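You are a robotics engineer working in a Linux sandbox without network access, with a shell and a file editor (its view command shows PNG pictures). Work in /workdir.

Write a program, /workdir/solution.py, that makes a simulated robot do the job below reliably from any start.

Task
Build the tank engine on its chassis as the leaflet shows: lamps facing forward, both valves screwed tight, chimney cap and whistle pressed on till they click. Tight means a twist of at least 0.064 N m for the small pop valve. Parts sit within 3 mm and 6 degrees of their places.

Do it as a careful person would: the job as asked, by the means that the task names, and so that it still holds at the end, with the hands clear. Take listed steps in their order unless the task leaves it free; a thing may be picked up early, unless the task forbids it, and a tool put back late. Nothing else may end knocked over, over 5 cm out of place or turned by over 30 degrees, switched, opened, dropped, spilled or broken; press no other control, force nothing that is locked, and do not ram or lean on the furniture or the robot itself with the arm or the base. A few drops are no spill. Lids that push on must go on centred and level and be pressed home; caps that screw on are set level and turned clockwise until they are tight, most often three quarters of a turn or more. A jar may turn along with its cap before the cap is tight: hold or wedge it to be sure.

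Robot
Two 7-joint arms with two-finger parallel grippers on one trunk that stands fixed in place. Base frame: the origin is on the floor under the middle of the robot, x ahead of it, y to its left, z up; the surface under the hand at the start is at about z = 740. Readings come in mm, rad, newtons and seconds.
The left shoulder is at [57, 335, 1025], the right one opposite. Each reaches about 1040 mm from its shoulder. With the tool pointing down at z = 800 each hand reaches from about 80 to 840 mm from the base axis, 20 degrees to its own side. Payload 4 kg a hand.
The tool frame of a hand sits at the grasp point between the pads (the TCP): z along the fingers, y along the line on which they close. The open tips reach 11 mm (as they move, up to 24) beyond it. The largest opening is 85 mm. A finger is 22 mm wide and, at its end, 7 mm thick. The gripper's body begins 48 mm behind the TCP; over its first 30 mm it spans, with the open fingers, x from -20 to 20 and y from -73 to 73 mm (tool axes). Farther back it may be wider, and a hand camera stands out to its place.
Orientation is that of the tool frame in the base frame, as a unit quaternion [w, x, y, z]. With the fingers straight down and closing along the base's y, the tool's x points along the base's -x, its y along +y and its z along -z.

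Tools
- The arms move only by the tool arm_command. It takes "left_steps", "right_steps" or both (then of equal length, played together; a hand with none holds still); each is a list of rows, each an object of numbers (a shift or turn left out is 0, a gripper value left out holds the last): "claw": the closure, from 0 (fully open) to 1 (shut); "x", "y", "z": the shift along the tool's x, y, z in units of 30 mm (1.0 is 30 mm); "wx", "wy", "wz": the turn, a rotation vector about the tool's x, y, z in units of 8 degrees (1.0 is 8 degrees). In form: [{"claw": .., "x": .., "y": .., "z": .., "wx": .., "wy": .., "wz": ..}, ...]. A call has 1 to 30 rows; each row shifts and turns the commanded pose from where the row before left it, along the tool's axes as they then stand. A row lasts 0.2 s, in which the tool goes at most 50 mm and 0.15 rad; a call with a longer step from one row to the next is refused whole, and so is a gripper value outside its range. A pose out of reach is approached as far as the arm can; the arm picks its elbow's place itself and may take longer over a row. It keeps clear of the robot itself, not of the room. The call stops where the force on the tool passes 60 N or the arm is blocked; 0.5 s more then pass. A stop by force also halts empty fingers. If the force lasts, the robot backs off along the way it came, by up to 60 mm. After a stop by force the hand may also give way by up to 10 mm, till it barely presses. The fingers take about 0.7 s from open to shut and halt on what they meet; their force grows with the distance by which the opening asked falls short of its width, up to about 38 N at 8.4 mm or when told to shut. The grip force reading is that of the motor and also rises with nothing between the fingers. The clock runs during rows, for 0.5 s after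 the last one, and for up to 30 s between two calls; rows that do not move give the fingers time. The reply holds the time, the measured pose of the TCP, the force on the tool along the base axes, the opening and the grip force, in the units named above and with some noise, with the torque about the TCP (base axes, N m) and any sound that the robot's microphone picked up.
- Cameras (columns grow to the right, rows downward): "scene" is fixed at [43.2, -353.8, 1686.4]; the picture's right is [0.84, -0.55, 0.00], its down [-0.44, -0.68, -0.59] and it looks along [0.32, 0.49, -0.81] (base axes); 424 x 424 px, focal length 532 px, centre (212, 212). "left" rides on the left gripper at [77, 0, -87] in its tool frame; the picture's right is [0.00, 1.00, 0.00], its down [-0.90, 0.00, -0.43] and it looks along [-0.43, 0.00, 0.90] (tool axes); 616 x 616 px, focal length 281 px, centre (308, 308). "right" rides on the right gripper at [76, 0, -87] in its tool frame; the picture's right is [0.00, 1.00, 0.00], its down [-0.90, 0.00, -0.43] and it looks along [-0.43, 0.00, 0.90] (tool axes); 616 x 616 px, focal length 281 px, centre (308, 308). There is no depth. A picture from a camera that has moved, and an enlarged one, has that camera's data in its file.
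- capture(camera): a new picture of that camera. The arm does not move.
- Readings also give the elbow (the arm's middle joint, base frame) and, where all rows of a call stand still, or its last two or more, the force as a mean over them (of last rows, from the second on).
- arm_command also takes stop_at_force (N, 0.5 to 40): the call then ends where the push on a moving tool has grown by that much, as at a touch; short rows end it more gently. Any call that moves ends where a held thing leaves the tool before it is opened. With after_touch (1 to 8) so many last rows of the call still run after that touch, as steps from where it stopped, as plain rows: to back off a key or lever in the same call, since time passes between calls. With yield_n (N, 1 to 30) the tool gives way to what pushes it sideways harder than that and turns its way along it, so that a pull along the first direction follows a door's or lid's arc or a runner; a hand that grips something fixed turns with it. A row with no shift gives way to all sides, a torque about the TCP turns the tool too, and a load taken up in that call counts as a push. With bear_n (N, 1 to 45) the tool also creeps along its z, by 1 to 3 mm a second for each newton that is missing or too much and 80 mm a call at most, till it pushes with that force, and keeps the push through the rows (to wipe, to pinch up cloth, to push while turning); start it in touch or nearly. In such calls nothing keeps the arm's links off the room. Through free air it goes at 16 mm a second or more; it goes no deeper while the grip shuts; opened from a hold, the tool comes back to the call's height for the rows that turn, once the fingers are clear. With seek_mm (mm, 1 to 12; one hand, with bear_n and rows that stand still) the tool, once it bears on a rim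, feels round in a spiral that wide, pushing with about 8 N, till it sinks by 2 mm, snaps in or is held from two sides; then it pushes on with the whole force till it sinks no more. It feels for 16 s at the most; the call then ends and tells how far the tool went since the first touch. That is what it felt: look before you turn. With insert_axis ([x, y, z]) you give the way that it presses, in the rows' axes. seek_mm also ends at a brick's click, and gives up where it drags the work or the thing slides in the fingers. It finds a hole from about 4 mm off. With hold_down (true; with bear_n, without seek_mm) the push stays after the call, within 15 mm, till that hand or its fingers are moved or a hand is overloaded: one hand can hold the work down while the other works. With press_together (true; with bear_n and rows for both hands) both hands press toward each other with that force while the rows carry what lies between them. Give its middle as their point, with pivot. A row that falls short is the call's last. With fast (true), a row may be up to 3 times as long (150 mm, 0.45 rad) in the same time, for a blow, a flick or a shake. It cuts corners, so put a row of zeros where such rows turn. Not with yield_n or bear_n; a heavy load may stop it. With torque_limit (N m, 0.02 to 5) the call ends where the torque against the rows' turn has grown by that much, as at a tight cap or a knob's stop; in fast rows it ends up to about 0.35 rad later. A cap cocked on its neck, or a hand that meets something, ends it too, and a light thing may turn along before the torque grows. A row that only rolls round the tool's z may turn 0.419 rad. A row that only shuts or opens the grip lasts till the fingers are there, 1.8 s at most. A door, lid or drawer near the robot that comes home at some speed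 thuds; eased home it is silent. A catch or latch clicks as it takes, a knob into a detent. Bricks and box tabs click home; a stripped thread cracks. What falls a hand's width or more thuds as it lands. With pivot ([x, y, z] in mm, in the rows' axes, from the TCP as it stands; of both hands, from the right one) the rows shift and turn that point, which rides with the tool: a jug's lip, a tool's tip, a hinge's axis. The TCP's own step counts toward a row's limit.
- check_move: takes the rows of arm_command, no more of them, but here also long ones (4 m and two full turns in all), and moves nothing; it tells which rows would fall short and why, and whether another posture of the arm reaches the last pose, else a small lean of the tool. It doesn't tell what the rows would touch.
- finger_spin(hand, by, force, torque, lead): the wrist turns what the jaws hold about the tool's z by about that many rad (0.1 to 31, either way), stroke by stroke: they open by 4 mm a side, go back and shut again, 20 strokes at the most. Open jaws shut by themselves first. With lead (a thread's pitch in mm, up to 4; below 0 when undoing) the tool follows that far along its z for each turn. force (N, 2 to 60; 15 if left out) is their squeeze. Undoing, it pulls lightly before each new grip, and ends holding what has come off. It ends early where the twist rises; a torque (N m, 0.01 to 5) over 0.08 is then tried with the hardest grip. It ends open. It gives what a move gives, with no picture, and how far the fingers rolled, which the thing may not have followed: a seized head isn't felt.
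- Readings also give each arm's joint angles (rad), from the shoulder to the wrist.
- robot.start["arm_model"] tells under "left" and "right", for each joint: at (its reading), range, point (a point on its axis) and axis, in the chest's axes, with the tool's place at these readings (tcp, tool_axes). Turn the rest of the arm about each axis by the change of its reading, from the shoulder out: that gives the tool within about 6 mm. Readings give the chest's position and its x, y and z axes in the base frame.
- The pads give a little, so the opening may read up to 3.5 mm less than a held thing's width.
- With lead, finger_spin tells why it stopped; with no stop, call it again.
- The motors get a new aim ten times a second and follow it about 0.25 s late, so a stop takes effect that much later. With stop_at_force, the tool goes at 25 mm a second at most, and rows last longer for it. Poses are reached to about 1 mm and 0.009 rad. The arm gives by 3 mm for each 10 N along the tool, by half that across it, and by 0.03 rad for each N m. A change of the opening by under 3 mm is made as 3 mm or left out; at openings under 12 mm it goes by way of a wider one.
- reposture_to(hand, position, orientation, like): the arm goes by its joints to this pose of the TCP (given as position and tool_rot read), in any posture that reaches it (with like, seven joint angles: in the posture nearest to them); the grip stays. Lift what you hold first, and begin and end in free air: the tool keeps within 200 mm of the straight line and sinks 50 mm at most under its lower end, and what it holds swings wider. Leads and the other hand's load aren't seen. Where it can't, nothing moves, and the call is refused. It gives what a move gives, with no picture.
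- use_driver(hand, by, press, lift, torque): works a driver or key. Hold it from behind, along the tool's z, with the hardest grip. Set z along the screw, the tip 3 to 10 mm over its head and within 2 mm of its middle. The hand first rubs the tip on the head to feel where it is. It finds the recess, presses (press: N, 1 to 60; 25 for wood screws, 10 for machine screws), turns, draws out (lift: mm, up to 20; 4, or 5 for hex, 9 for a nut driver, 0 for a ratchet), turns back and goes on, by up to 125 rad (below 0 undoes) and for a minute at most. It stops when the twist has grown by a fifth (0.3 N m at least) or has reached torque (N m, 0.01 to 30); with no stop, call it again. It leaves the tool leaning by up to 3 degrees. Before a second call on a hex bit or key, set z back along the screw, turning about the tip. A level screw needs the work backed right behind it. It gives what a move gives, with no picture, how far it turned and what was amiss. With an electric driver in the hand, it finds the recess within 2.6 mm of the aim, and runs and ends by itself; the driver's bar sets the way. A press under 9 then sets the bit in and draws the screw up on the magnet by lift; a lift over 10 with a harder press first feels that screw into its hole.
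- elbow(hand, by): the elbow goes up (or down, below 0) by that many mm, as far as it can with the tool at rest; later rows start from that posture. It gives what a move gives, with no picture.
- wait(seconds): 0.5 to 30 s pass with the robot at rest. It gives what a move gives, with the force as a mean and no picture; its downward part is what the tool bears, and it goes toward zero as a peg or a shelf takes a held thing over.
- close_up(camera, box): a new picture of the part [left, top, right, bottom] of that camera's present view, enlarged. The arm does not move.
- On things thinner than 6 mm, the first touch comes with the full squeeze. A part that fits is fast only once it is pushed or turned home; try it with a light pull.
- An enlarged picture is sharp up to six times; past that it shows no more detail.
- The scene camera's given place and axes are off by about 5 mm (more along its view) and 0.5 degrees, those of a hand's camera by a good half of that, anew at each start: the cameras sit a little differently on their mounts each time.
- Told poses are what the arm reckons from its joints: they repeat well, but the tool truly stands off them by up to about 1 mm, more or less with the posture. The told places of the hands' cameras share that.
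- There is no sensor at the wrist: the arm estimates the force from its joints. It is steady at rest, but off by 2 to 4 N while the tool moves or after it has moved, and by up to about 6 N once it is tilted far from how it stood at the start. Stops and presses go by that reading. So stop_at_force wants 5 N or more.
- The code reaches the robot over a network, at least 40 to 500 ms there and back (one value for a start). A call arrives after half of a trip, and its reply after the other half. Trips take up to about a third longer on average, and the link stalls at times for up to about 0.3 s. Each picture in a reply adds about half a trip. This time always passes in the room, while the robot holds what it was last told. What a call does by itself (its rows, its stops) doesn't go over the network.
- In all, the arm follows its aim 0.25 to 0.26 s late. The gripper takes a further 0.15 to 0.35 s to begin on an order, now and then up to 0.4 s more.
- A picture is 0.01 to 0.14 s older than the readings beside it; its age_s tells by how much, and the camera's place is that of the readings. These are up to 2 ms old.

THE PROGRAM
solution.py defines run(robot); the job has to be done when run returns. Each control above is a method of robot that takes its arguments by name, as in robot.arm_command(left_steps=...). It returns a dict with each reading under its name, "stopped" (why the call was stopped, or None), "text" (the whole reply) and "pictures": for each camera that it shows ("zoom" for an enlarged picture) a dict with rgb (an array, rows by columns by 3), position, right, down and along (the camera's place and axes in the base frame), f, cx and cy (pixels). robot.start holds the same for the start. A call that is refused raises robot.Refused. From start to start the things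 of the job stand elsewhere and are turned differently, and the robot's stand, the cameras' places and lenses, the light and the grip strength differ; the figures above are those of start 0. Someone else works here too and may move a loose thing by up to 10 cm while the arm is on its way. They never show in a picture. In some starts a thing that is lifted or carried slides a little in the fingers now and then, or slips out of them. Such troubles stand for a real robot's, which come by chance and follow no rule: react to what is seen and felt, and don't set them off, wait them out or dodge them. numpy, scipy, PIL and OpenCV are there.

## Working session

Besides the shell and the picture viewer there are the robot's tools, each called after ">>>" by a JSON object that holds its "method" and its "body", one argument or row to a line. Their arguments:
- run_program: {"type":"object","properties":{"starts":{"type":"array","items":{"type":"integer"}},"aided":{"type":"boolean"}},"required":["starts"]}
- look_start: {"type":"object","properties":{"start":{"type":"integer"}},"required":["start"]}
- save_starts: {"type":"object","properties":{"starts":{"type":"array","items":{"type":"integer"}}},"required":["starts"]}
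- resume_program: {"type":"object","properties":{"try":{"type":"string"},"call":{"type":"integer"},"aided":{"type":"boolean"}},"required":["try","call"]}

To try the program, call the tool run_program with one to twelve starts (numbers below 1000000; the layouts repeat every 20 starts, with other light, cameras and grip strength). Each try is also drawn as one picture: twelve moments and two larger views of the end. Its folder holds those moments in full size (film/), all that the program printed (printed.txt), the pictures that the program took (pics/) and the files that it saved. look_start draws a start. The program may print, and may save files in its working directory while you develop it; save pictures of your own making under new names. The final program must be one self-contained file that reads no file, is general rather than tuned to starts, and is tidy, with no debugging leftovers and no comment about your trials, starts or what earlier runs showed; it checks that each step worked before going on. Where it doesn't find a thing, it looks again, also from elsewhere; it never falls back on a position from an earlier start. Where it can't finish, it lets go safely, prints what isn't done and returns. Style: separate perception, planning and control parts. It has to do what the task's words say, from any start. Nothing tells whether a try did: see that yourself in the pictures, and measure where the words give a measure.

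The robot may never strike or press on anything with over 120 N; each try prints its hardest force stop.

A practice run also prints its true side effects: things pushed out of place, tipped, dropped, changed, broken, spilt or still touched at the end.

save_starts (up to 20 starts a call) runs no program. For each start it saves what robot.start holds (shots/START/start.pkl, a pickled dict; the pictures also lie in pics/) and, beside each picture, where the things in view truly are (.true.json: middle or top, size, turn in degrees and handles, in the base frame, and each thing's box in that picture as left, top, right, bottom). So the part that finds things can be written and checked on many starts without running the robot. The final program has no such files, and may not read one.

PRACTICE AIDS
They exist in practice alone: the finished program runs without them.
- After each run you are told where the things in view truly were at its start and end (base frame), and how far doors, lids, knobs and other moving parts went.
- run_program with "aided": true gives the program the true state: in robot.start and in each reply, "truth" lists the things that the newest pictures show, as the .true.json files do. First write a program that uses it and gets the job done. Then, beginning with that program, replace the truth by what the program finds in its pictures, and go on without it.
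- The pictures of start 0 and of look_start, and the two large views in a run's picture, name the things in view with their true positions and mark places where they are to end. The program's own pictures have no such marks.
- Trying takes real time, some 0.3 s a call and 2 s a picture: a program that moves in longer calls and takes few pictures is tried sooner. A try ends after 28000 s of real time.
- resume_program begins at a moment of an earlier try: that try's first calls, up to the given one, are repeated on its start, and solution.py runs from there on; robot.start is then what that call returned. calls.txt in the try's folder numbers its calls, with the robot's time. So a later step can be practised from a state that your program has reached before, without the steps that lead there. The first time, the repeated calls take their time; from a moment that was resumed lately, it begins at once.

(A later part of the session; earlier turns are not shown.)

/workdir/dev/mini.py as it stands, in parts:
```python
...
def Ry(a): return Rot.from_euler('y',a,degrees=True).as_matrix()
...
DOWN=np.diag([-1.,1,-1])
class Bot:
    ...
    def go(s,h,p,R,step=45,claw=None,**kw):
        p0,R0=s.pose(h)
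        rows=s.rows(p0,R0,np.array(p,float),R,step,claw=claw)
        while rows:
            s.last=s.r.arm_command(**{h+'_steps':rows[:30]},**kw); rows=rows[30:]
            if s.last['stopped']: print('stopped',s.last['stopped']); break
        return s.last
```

>>> {"method": "run_program", "body": {
  "starts": [0],
  "aided": true
}}

```text
start 0: the program ran to its end; ended at 10 s after 14 calls; force stops 0; side effects: none; picture: runs/002_start0/film.png
truly, at the start (base frame, mm): engine chassis middle [382.0, 237.0, 789.0], turned -92.0 degrees; side tank middle [318.0, 500.0, 772.0], turned -90.0 degrees; filler lid middle [281.0, 507.0, 755.0], turned 27.0 degrees; small sandbox middle [451.0, -75.0, 759.0], turned -178.0 degrees; engine headlamp middle [283.0, -10.0, 758.0], turned -73.0 degrees; side tank middle [378.0, 500.0, 772.0], turned -90.0 degrees; filler lid middle [261.0, 438.0, 755.0], turned -39.0 degrees; small sandbox middle [427.0, -2.0, 759.0], turned 169.0 degrees; engine headlamp middle [277.0, 148.0, 758.0], turned -118.0 degrees; smokebox middle [269.0, 65.0, 792.0], turned 84.0 degrees; engine boiler middle [505.0, 206.0, 795.0], turned -90.0 degrees; chimney middle [320.0, -12.0, 767.0], turned -54.0 degrees; brass dome cover middle [540.0, -31.0, 763.0], turned 34.0 degrees; coal bunker middle [520.0, 525.0, 774.0], turned 0.0 degrees; coal load middle [442.0, 512.0, 758.0], turned 0.0 degrees; engine cab middle [521.0, 378.0, 793.0], turned 0.0 degrees
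truly, at the end (base frame, mm): engine chassis middle [382.0, 237.0, 789.0], turned -92.0 degrees; side tank middle [318.0, 500.0, 772.0], turned -90.0 degrees; filler lid middle [281.0, 507.0, 755.0], turned 27.0 degrees; small sandbox middle [451.0, -75.0, 759.0], turned -178.0 degrees; engine headlamp middle [283.0, -10.0, 758.0], turned -73.0 degrees; side tank middle [378.0, 500.0, 772.0], turned -90.0 degrees; filler lid middle [261.0, 438.0, 755.0], turned -39.0 degrees; small sandbox middle [427.0, -2.0, 759.0], turned 169.0 degrees; engine headlamp middle [277.0, 148.0, 758.0], turned -118.0 degrees; smokebox middle [269.0, 65.0, 792.0], turned 84.0 degrees; engine boiler middle [505.0, 206.0, 795.0], turned -90.0 degrees; chimney middle [320.0, -12.0, 767.0], turned -54.0 degrees; brass dome cover middle [540.0, -31.0, 763.0], turned 34.0 degrees; coal bunker middle [520.0, 525.0, 774.0], turned 0.0 degrees; coal load middle [442.0, 512.0, 758.0], turned 0.0 degrees; engine cab middle [521.0, 378.0, 793.0], turned 0.0 degrees
}, {'name': 'brass dome cover', 'centre': [540.0, -31.0, 763.0], 'size': [29.0, 29.0, 29.0], 'yaw': 34.0, 'tilt': 0, 'foot_top_z': [749.0, 778.0]}, {'name': 'coal bunker', 'centre': [520.0, 525.0, 774.0], 'size': [44.0, 108.0, 50.0], 'yaw': 0.0, 'tilt': 0, 'foot_top_z': [749.0, 799.0]}, {'name': 'coal load', 'centre': [442.0, 512.0, 758.0], 'size': [37.0, 101.0, 19.0], 'yaw': 0.0, 'tilt': 0, 'foot_top_z': [749.0, 768.0]}, {'name': 'engine cab', 'centre': [521.0, 378.0, 793.0], 'size': [56.0, 108.0, 88.0], 'yaw': 0.0, 'tilt': 0, 'foot_top_z': [749.0, 837.0]}]
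time_s: 1.5
left_position: [560.2, 199.7, 1059.6]
left_tool_rot: [0.215, -0.001, 0.977, 0.002]
left_wrist_force: [0.7, -1.8, -0.7]
left_moment: [0.45, 0.17, 0.12]
left_finger_gap: 85.1
left_grasp_force: 0.1
left_joint angles: [-0.236, 0.309, -0.764, 1.634, 0.51, 0.939, 2.445]
left_elbow: [179.1, 366.2, 1427.0]
right_position: [531.6, -110.2, 1020.9]
right_tool_rot: [0.0, -0.001, 1.0, -0.001]
right_wrist_force: [-0.1, -1.4, 1.1]
right_moment: [0.2, -0.16, -0.02]
right_finger_gap: 85.1
right_grasp_force: 0.0
right_joint angles: [0.094, 0.607, -0.641, 1.215, 0.353, 1.429, 2.449]
right_elbow: [295.9, -314.1, 1372.9]
left joints allow a turn about the tool's z of: [1.047, -5.934]
chest position: [0.1, 0.2, 1024.9]
chest axes: [[1.0, 0.0, 0.0], [0.0, 1.0, -0.0001], [0.0, 0.0001, 1.0]]
dict_keys(['stopped', 'text', 'time_s', 'left_position', 'left_tool_rot', 'left_wrist_force', 'left_moment', 'left_finger_gap', 'left_grasp_force', 'left_joint angles', 'left_elbow', 'right_position', 'right_tool_rot', 'right_wrist_force', 'right_moment', 'right_finger_gap', 'right_grasp_force', 'right_joint angles', 'right_elbow', "left joints allow a turn about the tool's z of", 'chest position', 'chest axes', 'truth', 'pictures']) dict_keys([])
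taken
dict_keys(['stopped', 'text', 'taken', 'truth', 'pictures']) dict_keys(['left'])
3.62 times; it has an f, cx and cy of its own
{'position': array([ 395.1,  200.7, 1209.9]), 'right': array([ 0.0028,  1.    , -0.0022]), 'down': array([ 0.8604, -0.0013,  0.5097]), 'along': array([ 0.5097, -0.0033, -0.8604]), 'f': 1019.8, 'cx': -260.9, 'cy': -188.4, 'age_s': 0.038, 'rgb': (616, 616, 3)}
1.70 times; it has an f, cx and cy of its own
{'position': array([  43.2, -353.8, 1686.4]), 'right': array([ 0.8365, -0.548 ,  0.    ]), 'down': array([-0.4439, -0.6775, -0.5864]), 'along': array([ 0.3214,  0.4905, -0.81  ]), 'f': 902.6, 'cx': 64.4, 'cy': 359.6, 'age_s': 0.041, 'rgb': (424, 424, 3)}
```

```bash
cd /workdir; ls -R runs/002_start0; cat runs/002_start0/calls.txt; tail -5 runs/002_start0/printed.txt | cut -c1-300
```

```text
runs/002_start0:
calls.txt
film
film.png
pics
printed.txt
solution.py

runs/002_start0/film:
00_0s.png
01_0s.png
02_0s.png
03_5s.png
04_5s.png
05_5s.png
06_5s.png
07_5s.png
08_5s.png
09_10s.png
10_10s.png
11_10s.png

runs/002_start0/pics:
000_left.json
000_left.png
000_right.json
000_right.png
000_scene.json
000_scene.png
002_left.json
002_left.png
004_left.json
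004_left.png
005_zoom.json
005_zoom.png
006_zoom.json
006_zoom.png
008_zoom.json
008_zoom.png
009_zoom.json
009_zoom.png
010_zoom.json
010_zoom.png
011_zoom.json
011_zoom.png
012_zoom.json
012_zoom.png
013_zoom.json
013_zoom.png
014_zoom.json
014_zoom.png
015_zoom.json
015_zoom.png
1 1.5 s arm_command
2 1.9 s capture
3 3.7 s arm_command
4 4.1 s capture
5 4.7 s close_up
6 5.2 s close_up
7 5.8 s close_up
8 6.4 s close_up
9 7.0 s close_up
10 7.6 s close_up
11 8.1 s close_up
12 8.7 s close_up
13 9.3 s close_up
14 9.9 s close_up
dict_keys(['stopped', 'text', 'taken', 'truth', 'pictures']) dict_keys(['left'])
3.62 times; it has an f, cx and cy of its own
{'position': array([ 395.1,  200.7, 1209.9]), 'right': array([ 0.0028,  1.    , -0.0022]), 'down': array([ 0.8604, -0.0013,  0.5097]), 'along': array([ 0.5097, -0.0033, -0.8604]), 'f': 1019.8, 'cx': -260.9, 'cy': -188.4, 'age_s': 0.038, 'rgb': (616, 616, 3)}
1.70 times; it has an f, cx and cy of its own
{'position': array([  43.2, -353.8, 1686.4]), 'right': array([ 0.8365, -0.548 ,  0.    ]), 'down': array([-0.4439, -0.6775, -0.5864]), 'along': array([ 0.3214,  0.4905, -0.81  ]), 'f': 902.6, 'cx': 64.4, 'cy': 359.6, 'age_s': 0.041, 'rgb': (424, 424, 3)}
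```

View /workdir/runs/002_start0/film.png

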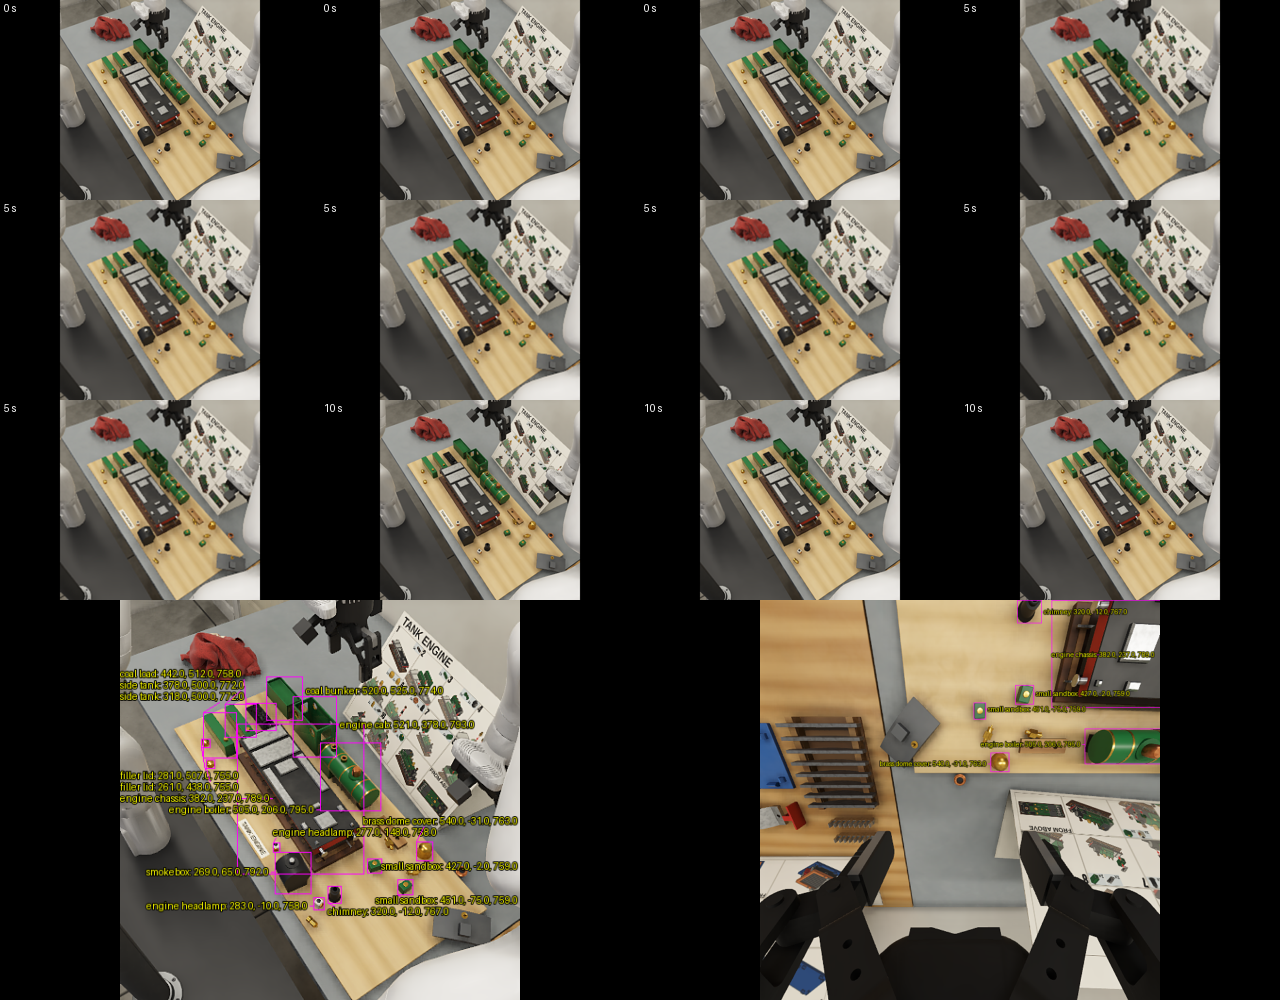

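View /workdir/runs/002_start0/pics/002_left.png

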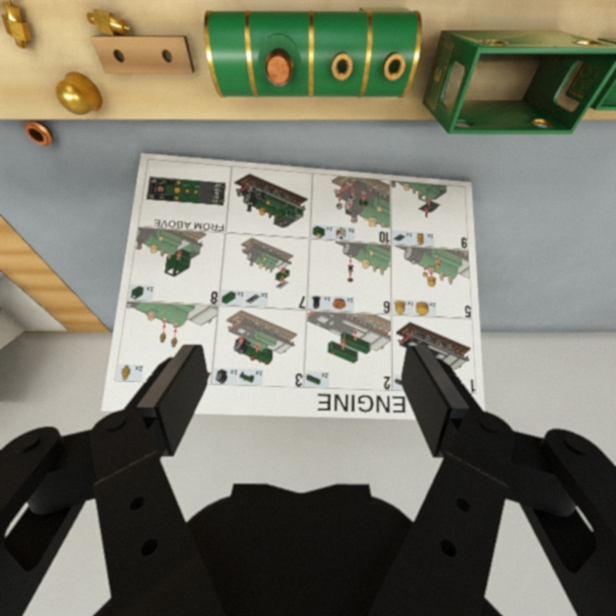

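View /workdir/runs/002_start0/pics/004_left.png

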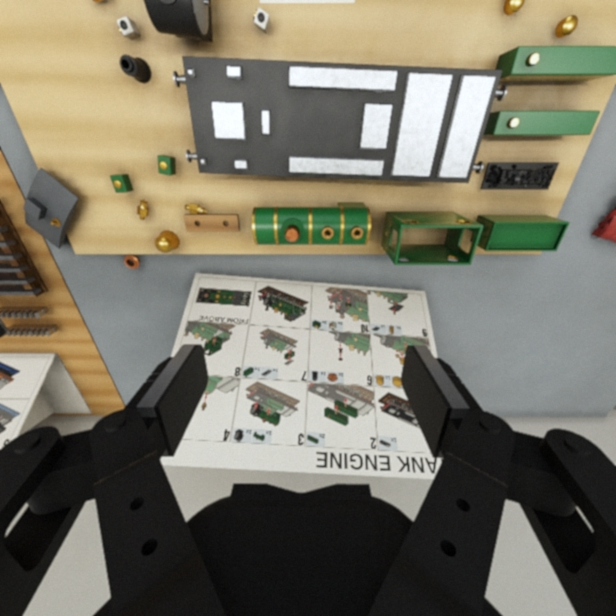

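```bash
cd /workdir; cat dev/mini.py > solution.py; cat >> solution.py <<'EOF'
def run(robot):
    b=Bot(robot)
    r=b.go('left',[560,200,1060],Ry(-25)@DOWN)
    r=robot.capture(camera='left'); p=r['pictures']['left']
    cells=[(440,360),(350,350),(260,350),(165,345),(432,282),(350,275),(265,270),(172,265),(430,212),(350,207),(268,202),(183,195)]
    rays=[p['along']+p['right']*(u-308)/p['f']+p['down']*(v-308)/p['f'] for u,v in cells]
    c0=p['position']
    r=b.go('left',[570,200,1085],Ry(-42)@DOWN)
    r=robot.capture(camera='left'); p=r['pictures']['left']
    for ray in rays:
        X=c0+ray*300/np.linalg.norm(ray)
        d=X-p['position']; u=308+p['f']*(d@p['right'])/(d@p['along']); v=308+p['f']*(d@p['down'])/(d@p['along'])
        r=robot.close_up(camera='left',box=[int(u-62),int(v-62),int(u+62),int(v+62)])
EOF
```

```text
(no output)
```

>>> {"method": "run_program", "body": {
  "starts": [0],
  "aided": true
}}

```text
start 0: the program ran to its end; ended at 11 s after 16 calls; force stops 0; side effects: none; picture: runs/003_start0/film.png
truly, at the start (base frame, mm): engine chassis middle [382.0, 237.0, 789.0], turned -92.0 degrees; side tank middle [318.0, 500.0, 772.0], turned -90.0 degrees; filler lid middle [281.0, 507.0, 755.0], turned 27.0 degrees; small sandbox middle [451.0, -75.0, 759.0], turned -178.0 degrees; engine headlamp middle [283.0, -10.0, 758.0], turned -73.0 degrees; side tank middle [378.0, 500.0, 772.0], turned -90.0 degrees; filler lid middle [261.0, 438.0, 755.0], turned -39.0 degrees; small sandbox middle [427.0, -2.0, 759.0], turned 169.0 degrees; engine headlamp middle [277.0, 148.0, 758.0], turned -118.0 degrees; smokebox middle [269.0, 65.0, 792.0], turned 84.0 degrees; engine boiler middle [505.0, 206.0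, 795.0], turned -90.0 degrees; chimney middle [320.0, -12.0, 767.0], turned -54.0 degrees; brass dome cover middle [540.0, -31.0, 763.0], turned 34.0 degrees; coal bunker middle [520.0, 525.0, 774.0], turned 0.0 degrees; coal load middle [442.0, 512.0, 758.0], turned 0.0 degrees; engine cab middle [521.0, 378.0, 793.0], turned 0.0 degrees
truly, at the end (base frame, mm): engine chassis middle [382.0, 237.0, 789.0], turned -92.0 degrees; side tank middle [318.0, 500.0, 772.0], turned -90.0 degrees; filler lid middle [281.0, 507.0, 755.0], turned 27.0 degrees; small sandbox middle [451.0, -75.0, 759.0], turned -178.0 degrees; engine headlamp middle [283.0, -10.0, 758.0], turned -73.0 degrees; side tank middle [378.0, 500.0, 772.0], turned -90.0 degrees; filler lid middle [261.0, 438.0, 755.0], turned -39.0 degrees; small sandbox middle [427.0, -2.0, 759.0], turned 169.0 degrees; engine headlamp middle [277.0, 148.0, 758.0], turned -118.0 degrees; smokebox middle [269.0, 65.0, 792.0], turned 84.0 degrees; engine boiler middle [505.0, 206.0, 795.0], turned -90.0 degrees; chimney middle [320.0, -12.0, 767.0], turned -54.0 degrees; brass dome cover middle [540.0, -31.0, 763.0], turned 34.0 degrees; coal bunker middle [520.0, 525.0, 774.0], turned 0.0 degrees; coal load middle [442.0, 512.0, 758.0], turned 0.0 degrees; engine cab middle [521.0, 378.0, 793.0], turned 0.0 degrees
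```

```bash
cd /workdir; cat > dev/mont.py <<'EOF'
import sys, numpy as np
from PIL import Image, ImageDraw
def mont(files,out,cols=3,size=None,rot=False,label=True):
    ims=[]
    for f in files:
        im=Image.open(f).convert('RGB') if isinstance(f,str) else Image.fromarray(f)
        if rot: im=im.rotate(180)
        if size: im=im.resize((size,size),Image.LANCZOS)
        if label and isinstance(f,str): ImageDraw.Draw(im).text((3,3),f.split('/')[-1][:-4],fill=(255,0,255))
        ims.append(im)
    w=max(i.size[0] for i in ims);h=max(i.size[1] for i in ims)
    rows=(len(ims)+cols-1)//cols
    M=Image.new('RGB',(w*cols,h*rows))
    for i,im in enumerate(ims): M.paste(im,((i%cols)*w,(i//cols)*h))
    M.save(out)
if __name__=='__main__':
    out,cols,size,rot=sys.argv[1],int(sys.argv[2]),int(sys.argv[3]),int(sys.argv[4])
    mont(sys.argv[5:],out,cols,size or None,rot)
EOF
ls runs/003_start0/pics/*zoom.png; f=(runs/003_start0/pics/*zoom.png); python3 dev/mont.py view/a.png 3 0 1 ${f[@]:0:6}; python3 dev/mont.py view/b.png 3 0 1 ${f[@]:6:6}
```

```text
runs/003_start0/pics/005_zoom.png
runs/003_start0/pics/006_zoom.png
runs/003_start0/pics/008_zoom.png
runs/003_start0/pics/009_zoom.png
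runs/003_start0/pics/010_zoom.png
runs/003_start0/pics/011_zoom.png
runs/003_start0/pics/012_zoom.png
runs/003_start0/pics/013_zoom.png
runs/003_start0/pics/014_zoom.png
runs/003_start0/pics/015_zoom.png
runs/003_start0/pics/016_zoom.png
runs/003_start0/pics/018_zoom.png
```

View /workdir/view/a.png

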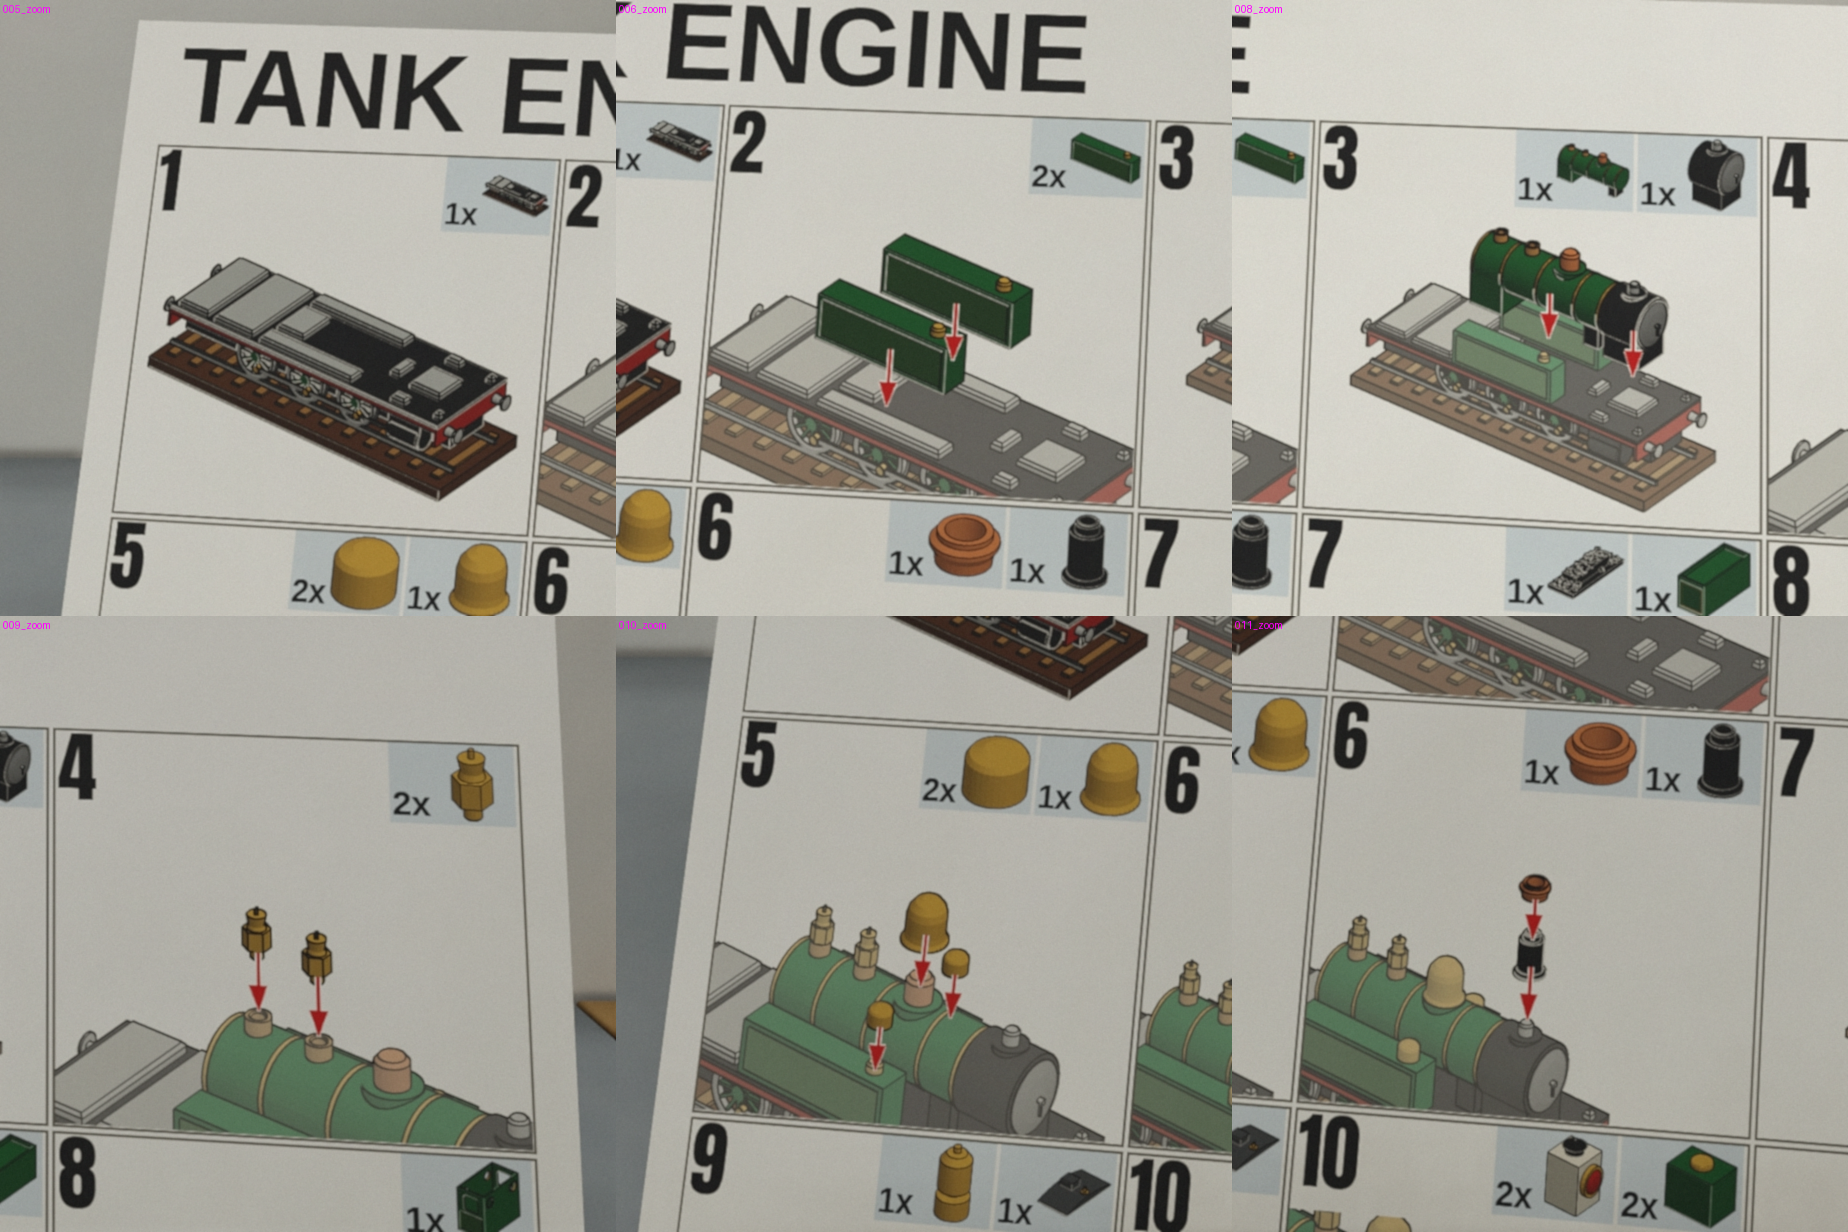

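View /workdir/view/b.png

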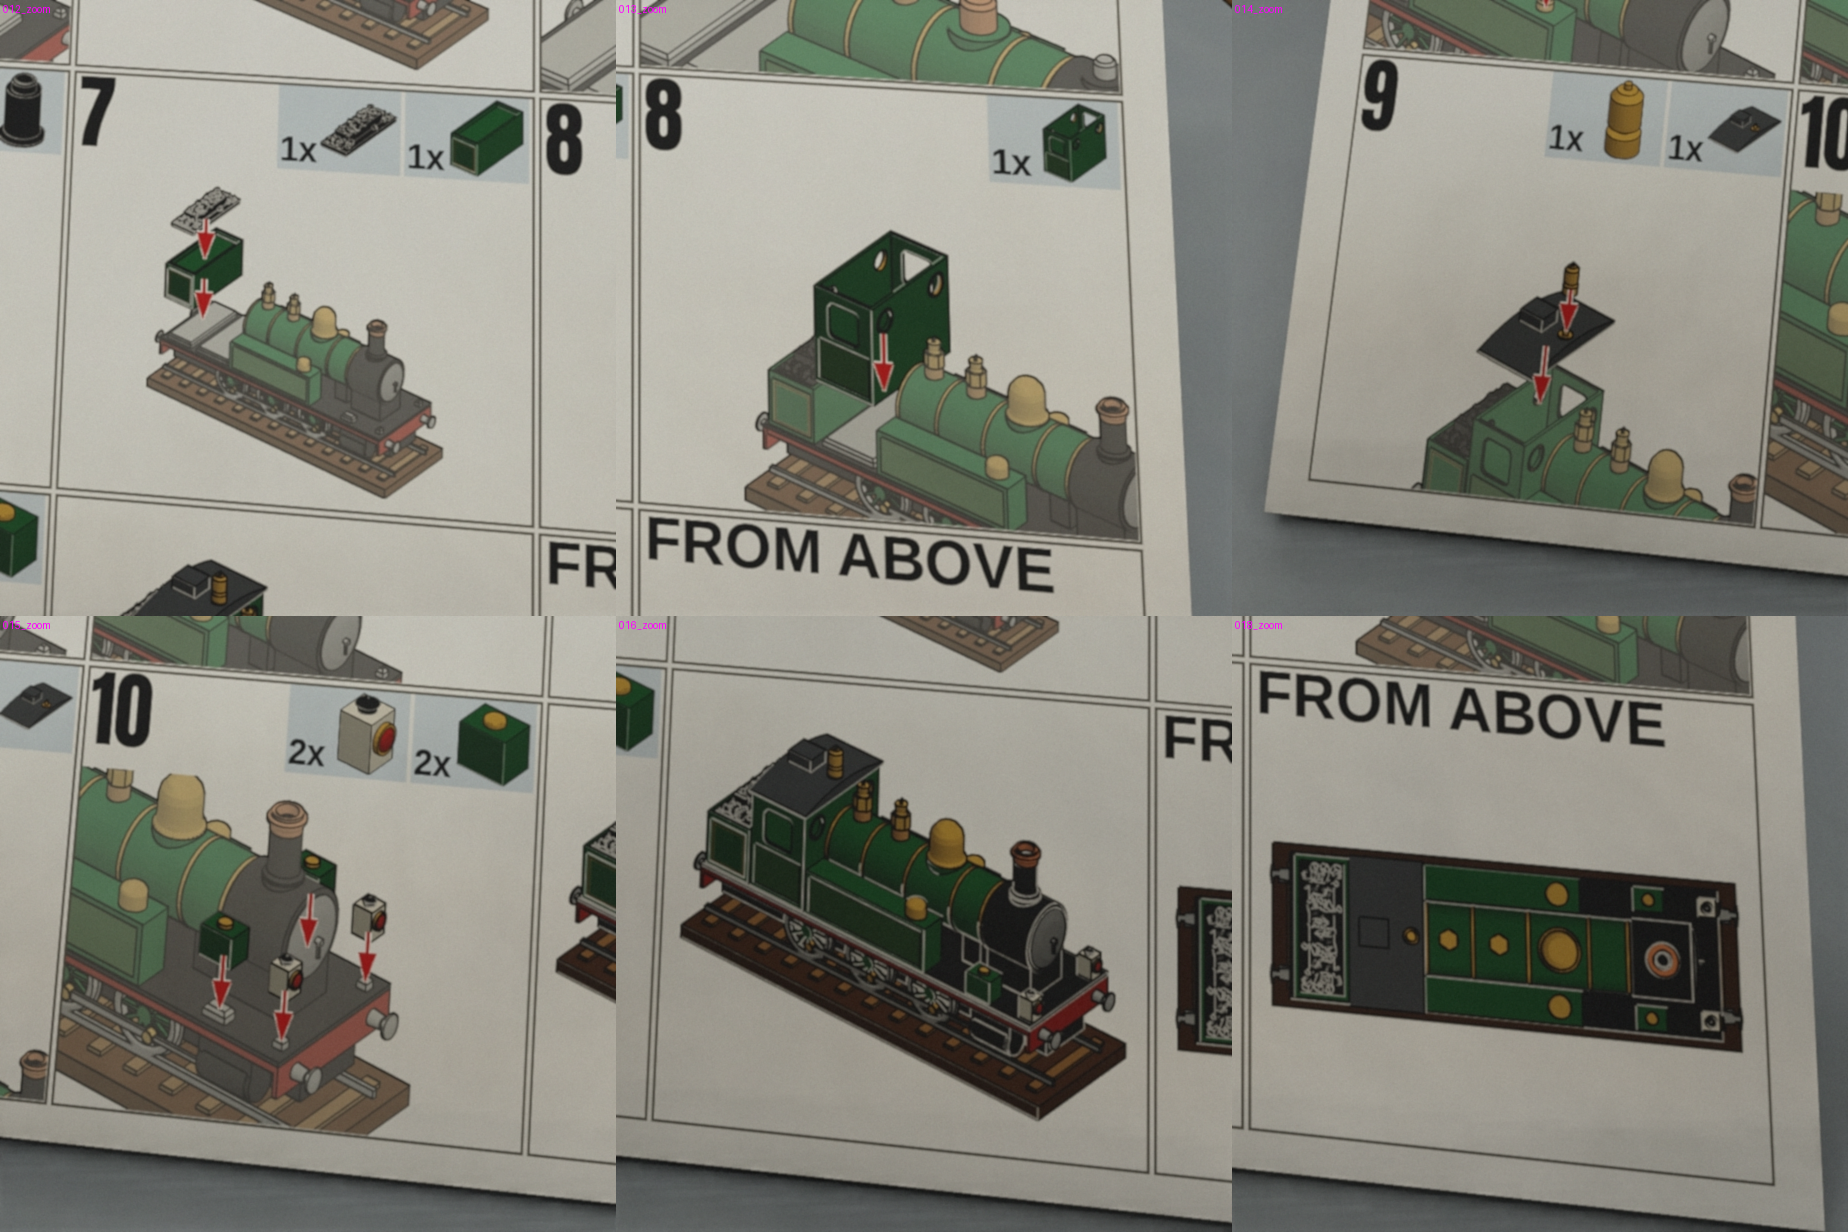

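```bash
cd /workdir; cat >> dev/mini.py <<'EOF'
def proj(p,X):
    d=np.asarray(X,float)-p['position']; z=d@p['along']
    return p['cx']+p['f']*(d@p['right'])/z, p['cy']+p['f']*(d@p['down'])/z, z
def zoom(robot,cam,p,X,rad):
    u,v,z=proj(p,X); h=max(51.5,rad*p['f']/z); N=p['rgb'].shape[0]
    h=min(h,N/2)
    u=min(max(u,h),N-h); v=min(max(v,h),N-h)
    return robot.close_up(camera=cam,box=[int(u-h),int(v-h),int(u-h)+int(2*h),int(v-h)+int(2*h)])['pictures']['zoom']
def cap(robot,cam): return robot.capture(camera=cam)['pictures'][cam]
EOF
cat dev/mini.py > solution.py; cat >> solution.py <<'EOF'
def run(robot):
    b=Bot(robot)
    r=b.go('left',[450,450,1000],DOWN)
    b.go('right',[480,-30,900],DOWN); p=cap(robot,'right')
    for X,r in [([483,28,755],25),([483,-60,755],25),([500,50,760],50),([575,-112,745],20),([495,-195,760],70),([540,-31,763],25),([427,-2,759],22),([505,206,800],100),([385,90,810],70)]:
        zoom(robot,'right',p,X,r)
    b.go('right',[330,-30,900],DOWN); p=cap(robot,'right')
    for X,r in [([247,-35,755],25),([283,-10,758],20),([320,-12,767],30),([269,65,792],60),([277,148,758],20),([380,80,810],70),([483,28,755],25),([483,-60,755],25),([495,-195,760],70)]:
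        zoom(robot,'right',p,X,r)
    b.go('left',[400,480,930],DOWN); p=cap(robot,'left')
    for X,r in [([281,507,755],20),([261,438,755],20),([348,500,772],80),([442,512,758],60),([520,525,774],70),([521,378,793],80),([385,380,820],70),([505,206,800],100)]:
        zoom(robot,'left',p,X,r)
EOF
```

```text
(no output)
```

>>> {"method": "run_program", "body": {
  "starts": [0],
  "aided": true
}}

```text
start 0: the program ran to its end; ended at 23 s after 33 calls; force stops 0; side effects: none; picture: runs/004_start0/film.png
truly, at the start (base frame, mm): engine chassis middle [382.0, 237.0, 789.0], turned -92.0 degrees; side tank middle [318.0, 500.0, 772.0], turned -90.0 degrees; filler lid middle [281.0, 507.0, 755.0], turned 27.0 degrees; small sandbox middle [451.0, -75.0, 759.0], turned -178.0 degrees; engine headlamp middle [283.0, -10.0, 758.0], turned -73.0 degrees; side tank middle [378.0, 500.0, 772.0], turned -90.0 degrees; filler lid middle [261.0, 438.0, 755.0], turned -39.0 degrees; small sandbox middle [427.0, -2.0, 759.0], turned 169.0 degrees; engine headlamp middle [277.0, 148.0, 758.0], turned -118.0 degrees; smokebox middle [269.0, 65.0, 792.0], turned 84.0 degrees; engine boiler middle [505.0, 206.0, 795.0], turned -90.0 degrees; chimney middle [320.0, -12.0, 767.0], turned -54.0 degrees; brass dome cover middle [540.0, -31.0, 763.0], turned 34.0 degrees; coal bunker middle [520.0, 525.0, 774.0], turned 0.0 degrees; coal load middle [442.0, 512.0, 758.0], turned 0.0 degrees; engine cab middle [521.0, 378.0, 793.0], turned 0.0 degrees
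truly, at the end (base frame, mm): engine chassis middle [382.0, 237.0, 789.0], turned -92.0 degrees; side tank middle [318.0, 500.0, 772.0], turned -90.0 degrees; filler lid middle [281.0, 507.0, 755.0], turned 27.0 degrees; small sandbox middle [451.0, -75.0, 759.0], turned -178.0 degrees; engine headlamp middle [283.0, -10.0, 758.0], turned -73.0 degrees; side tank middle [378.0, 500.0, 772.0], turned -90.0 degrees; filler lid middle [261.0, 438.0, 755.0], turned -39.0 degrees; small sandbox middle [427.0, -2.0, 759.0], turned 169.0 degrees; engine headlamp middle [277.0, 148.0, 758.0], turned -118.0 degrees; smokebox middle [269.0, 65.0, 792.0], turned 84.0 degrees; engine boiler middle [505.0, 206.0, 795.0], turned -90.0 degrees; chimney middle [320.0, -12.0, 767.0], turned -54.0 degrees; brass dome cover middle [540.0, -31.0, 763.0], turned 34.0 degrees; coal bunker middle [520.0, 525.0, 774.0], turned 0.0 degrees; coal load middle [442.0, 512.0, 758.0], turned 0.0 degrees; engine cab middle [521.0, 378.0, 793.0], turned 0.0 degrees
```

```bash
cd /workdir; f=(runs/004_start0/pics/*zoom.png); python3 dev/mont.py view/a.png 3 0 1 ${f[@]:0:9}; python3 dev/mont.py view/b.png 3 0 1 ${f[@]:9:9}; python3 dev/mont.py view/c.png 3 0 1 ${f[@]:18:9}
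```

```text
(no output)
```

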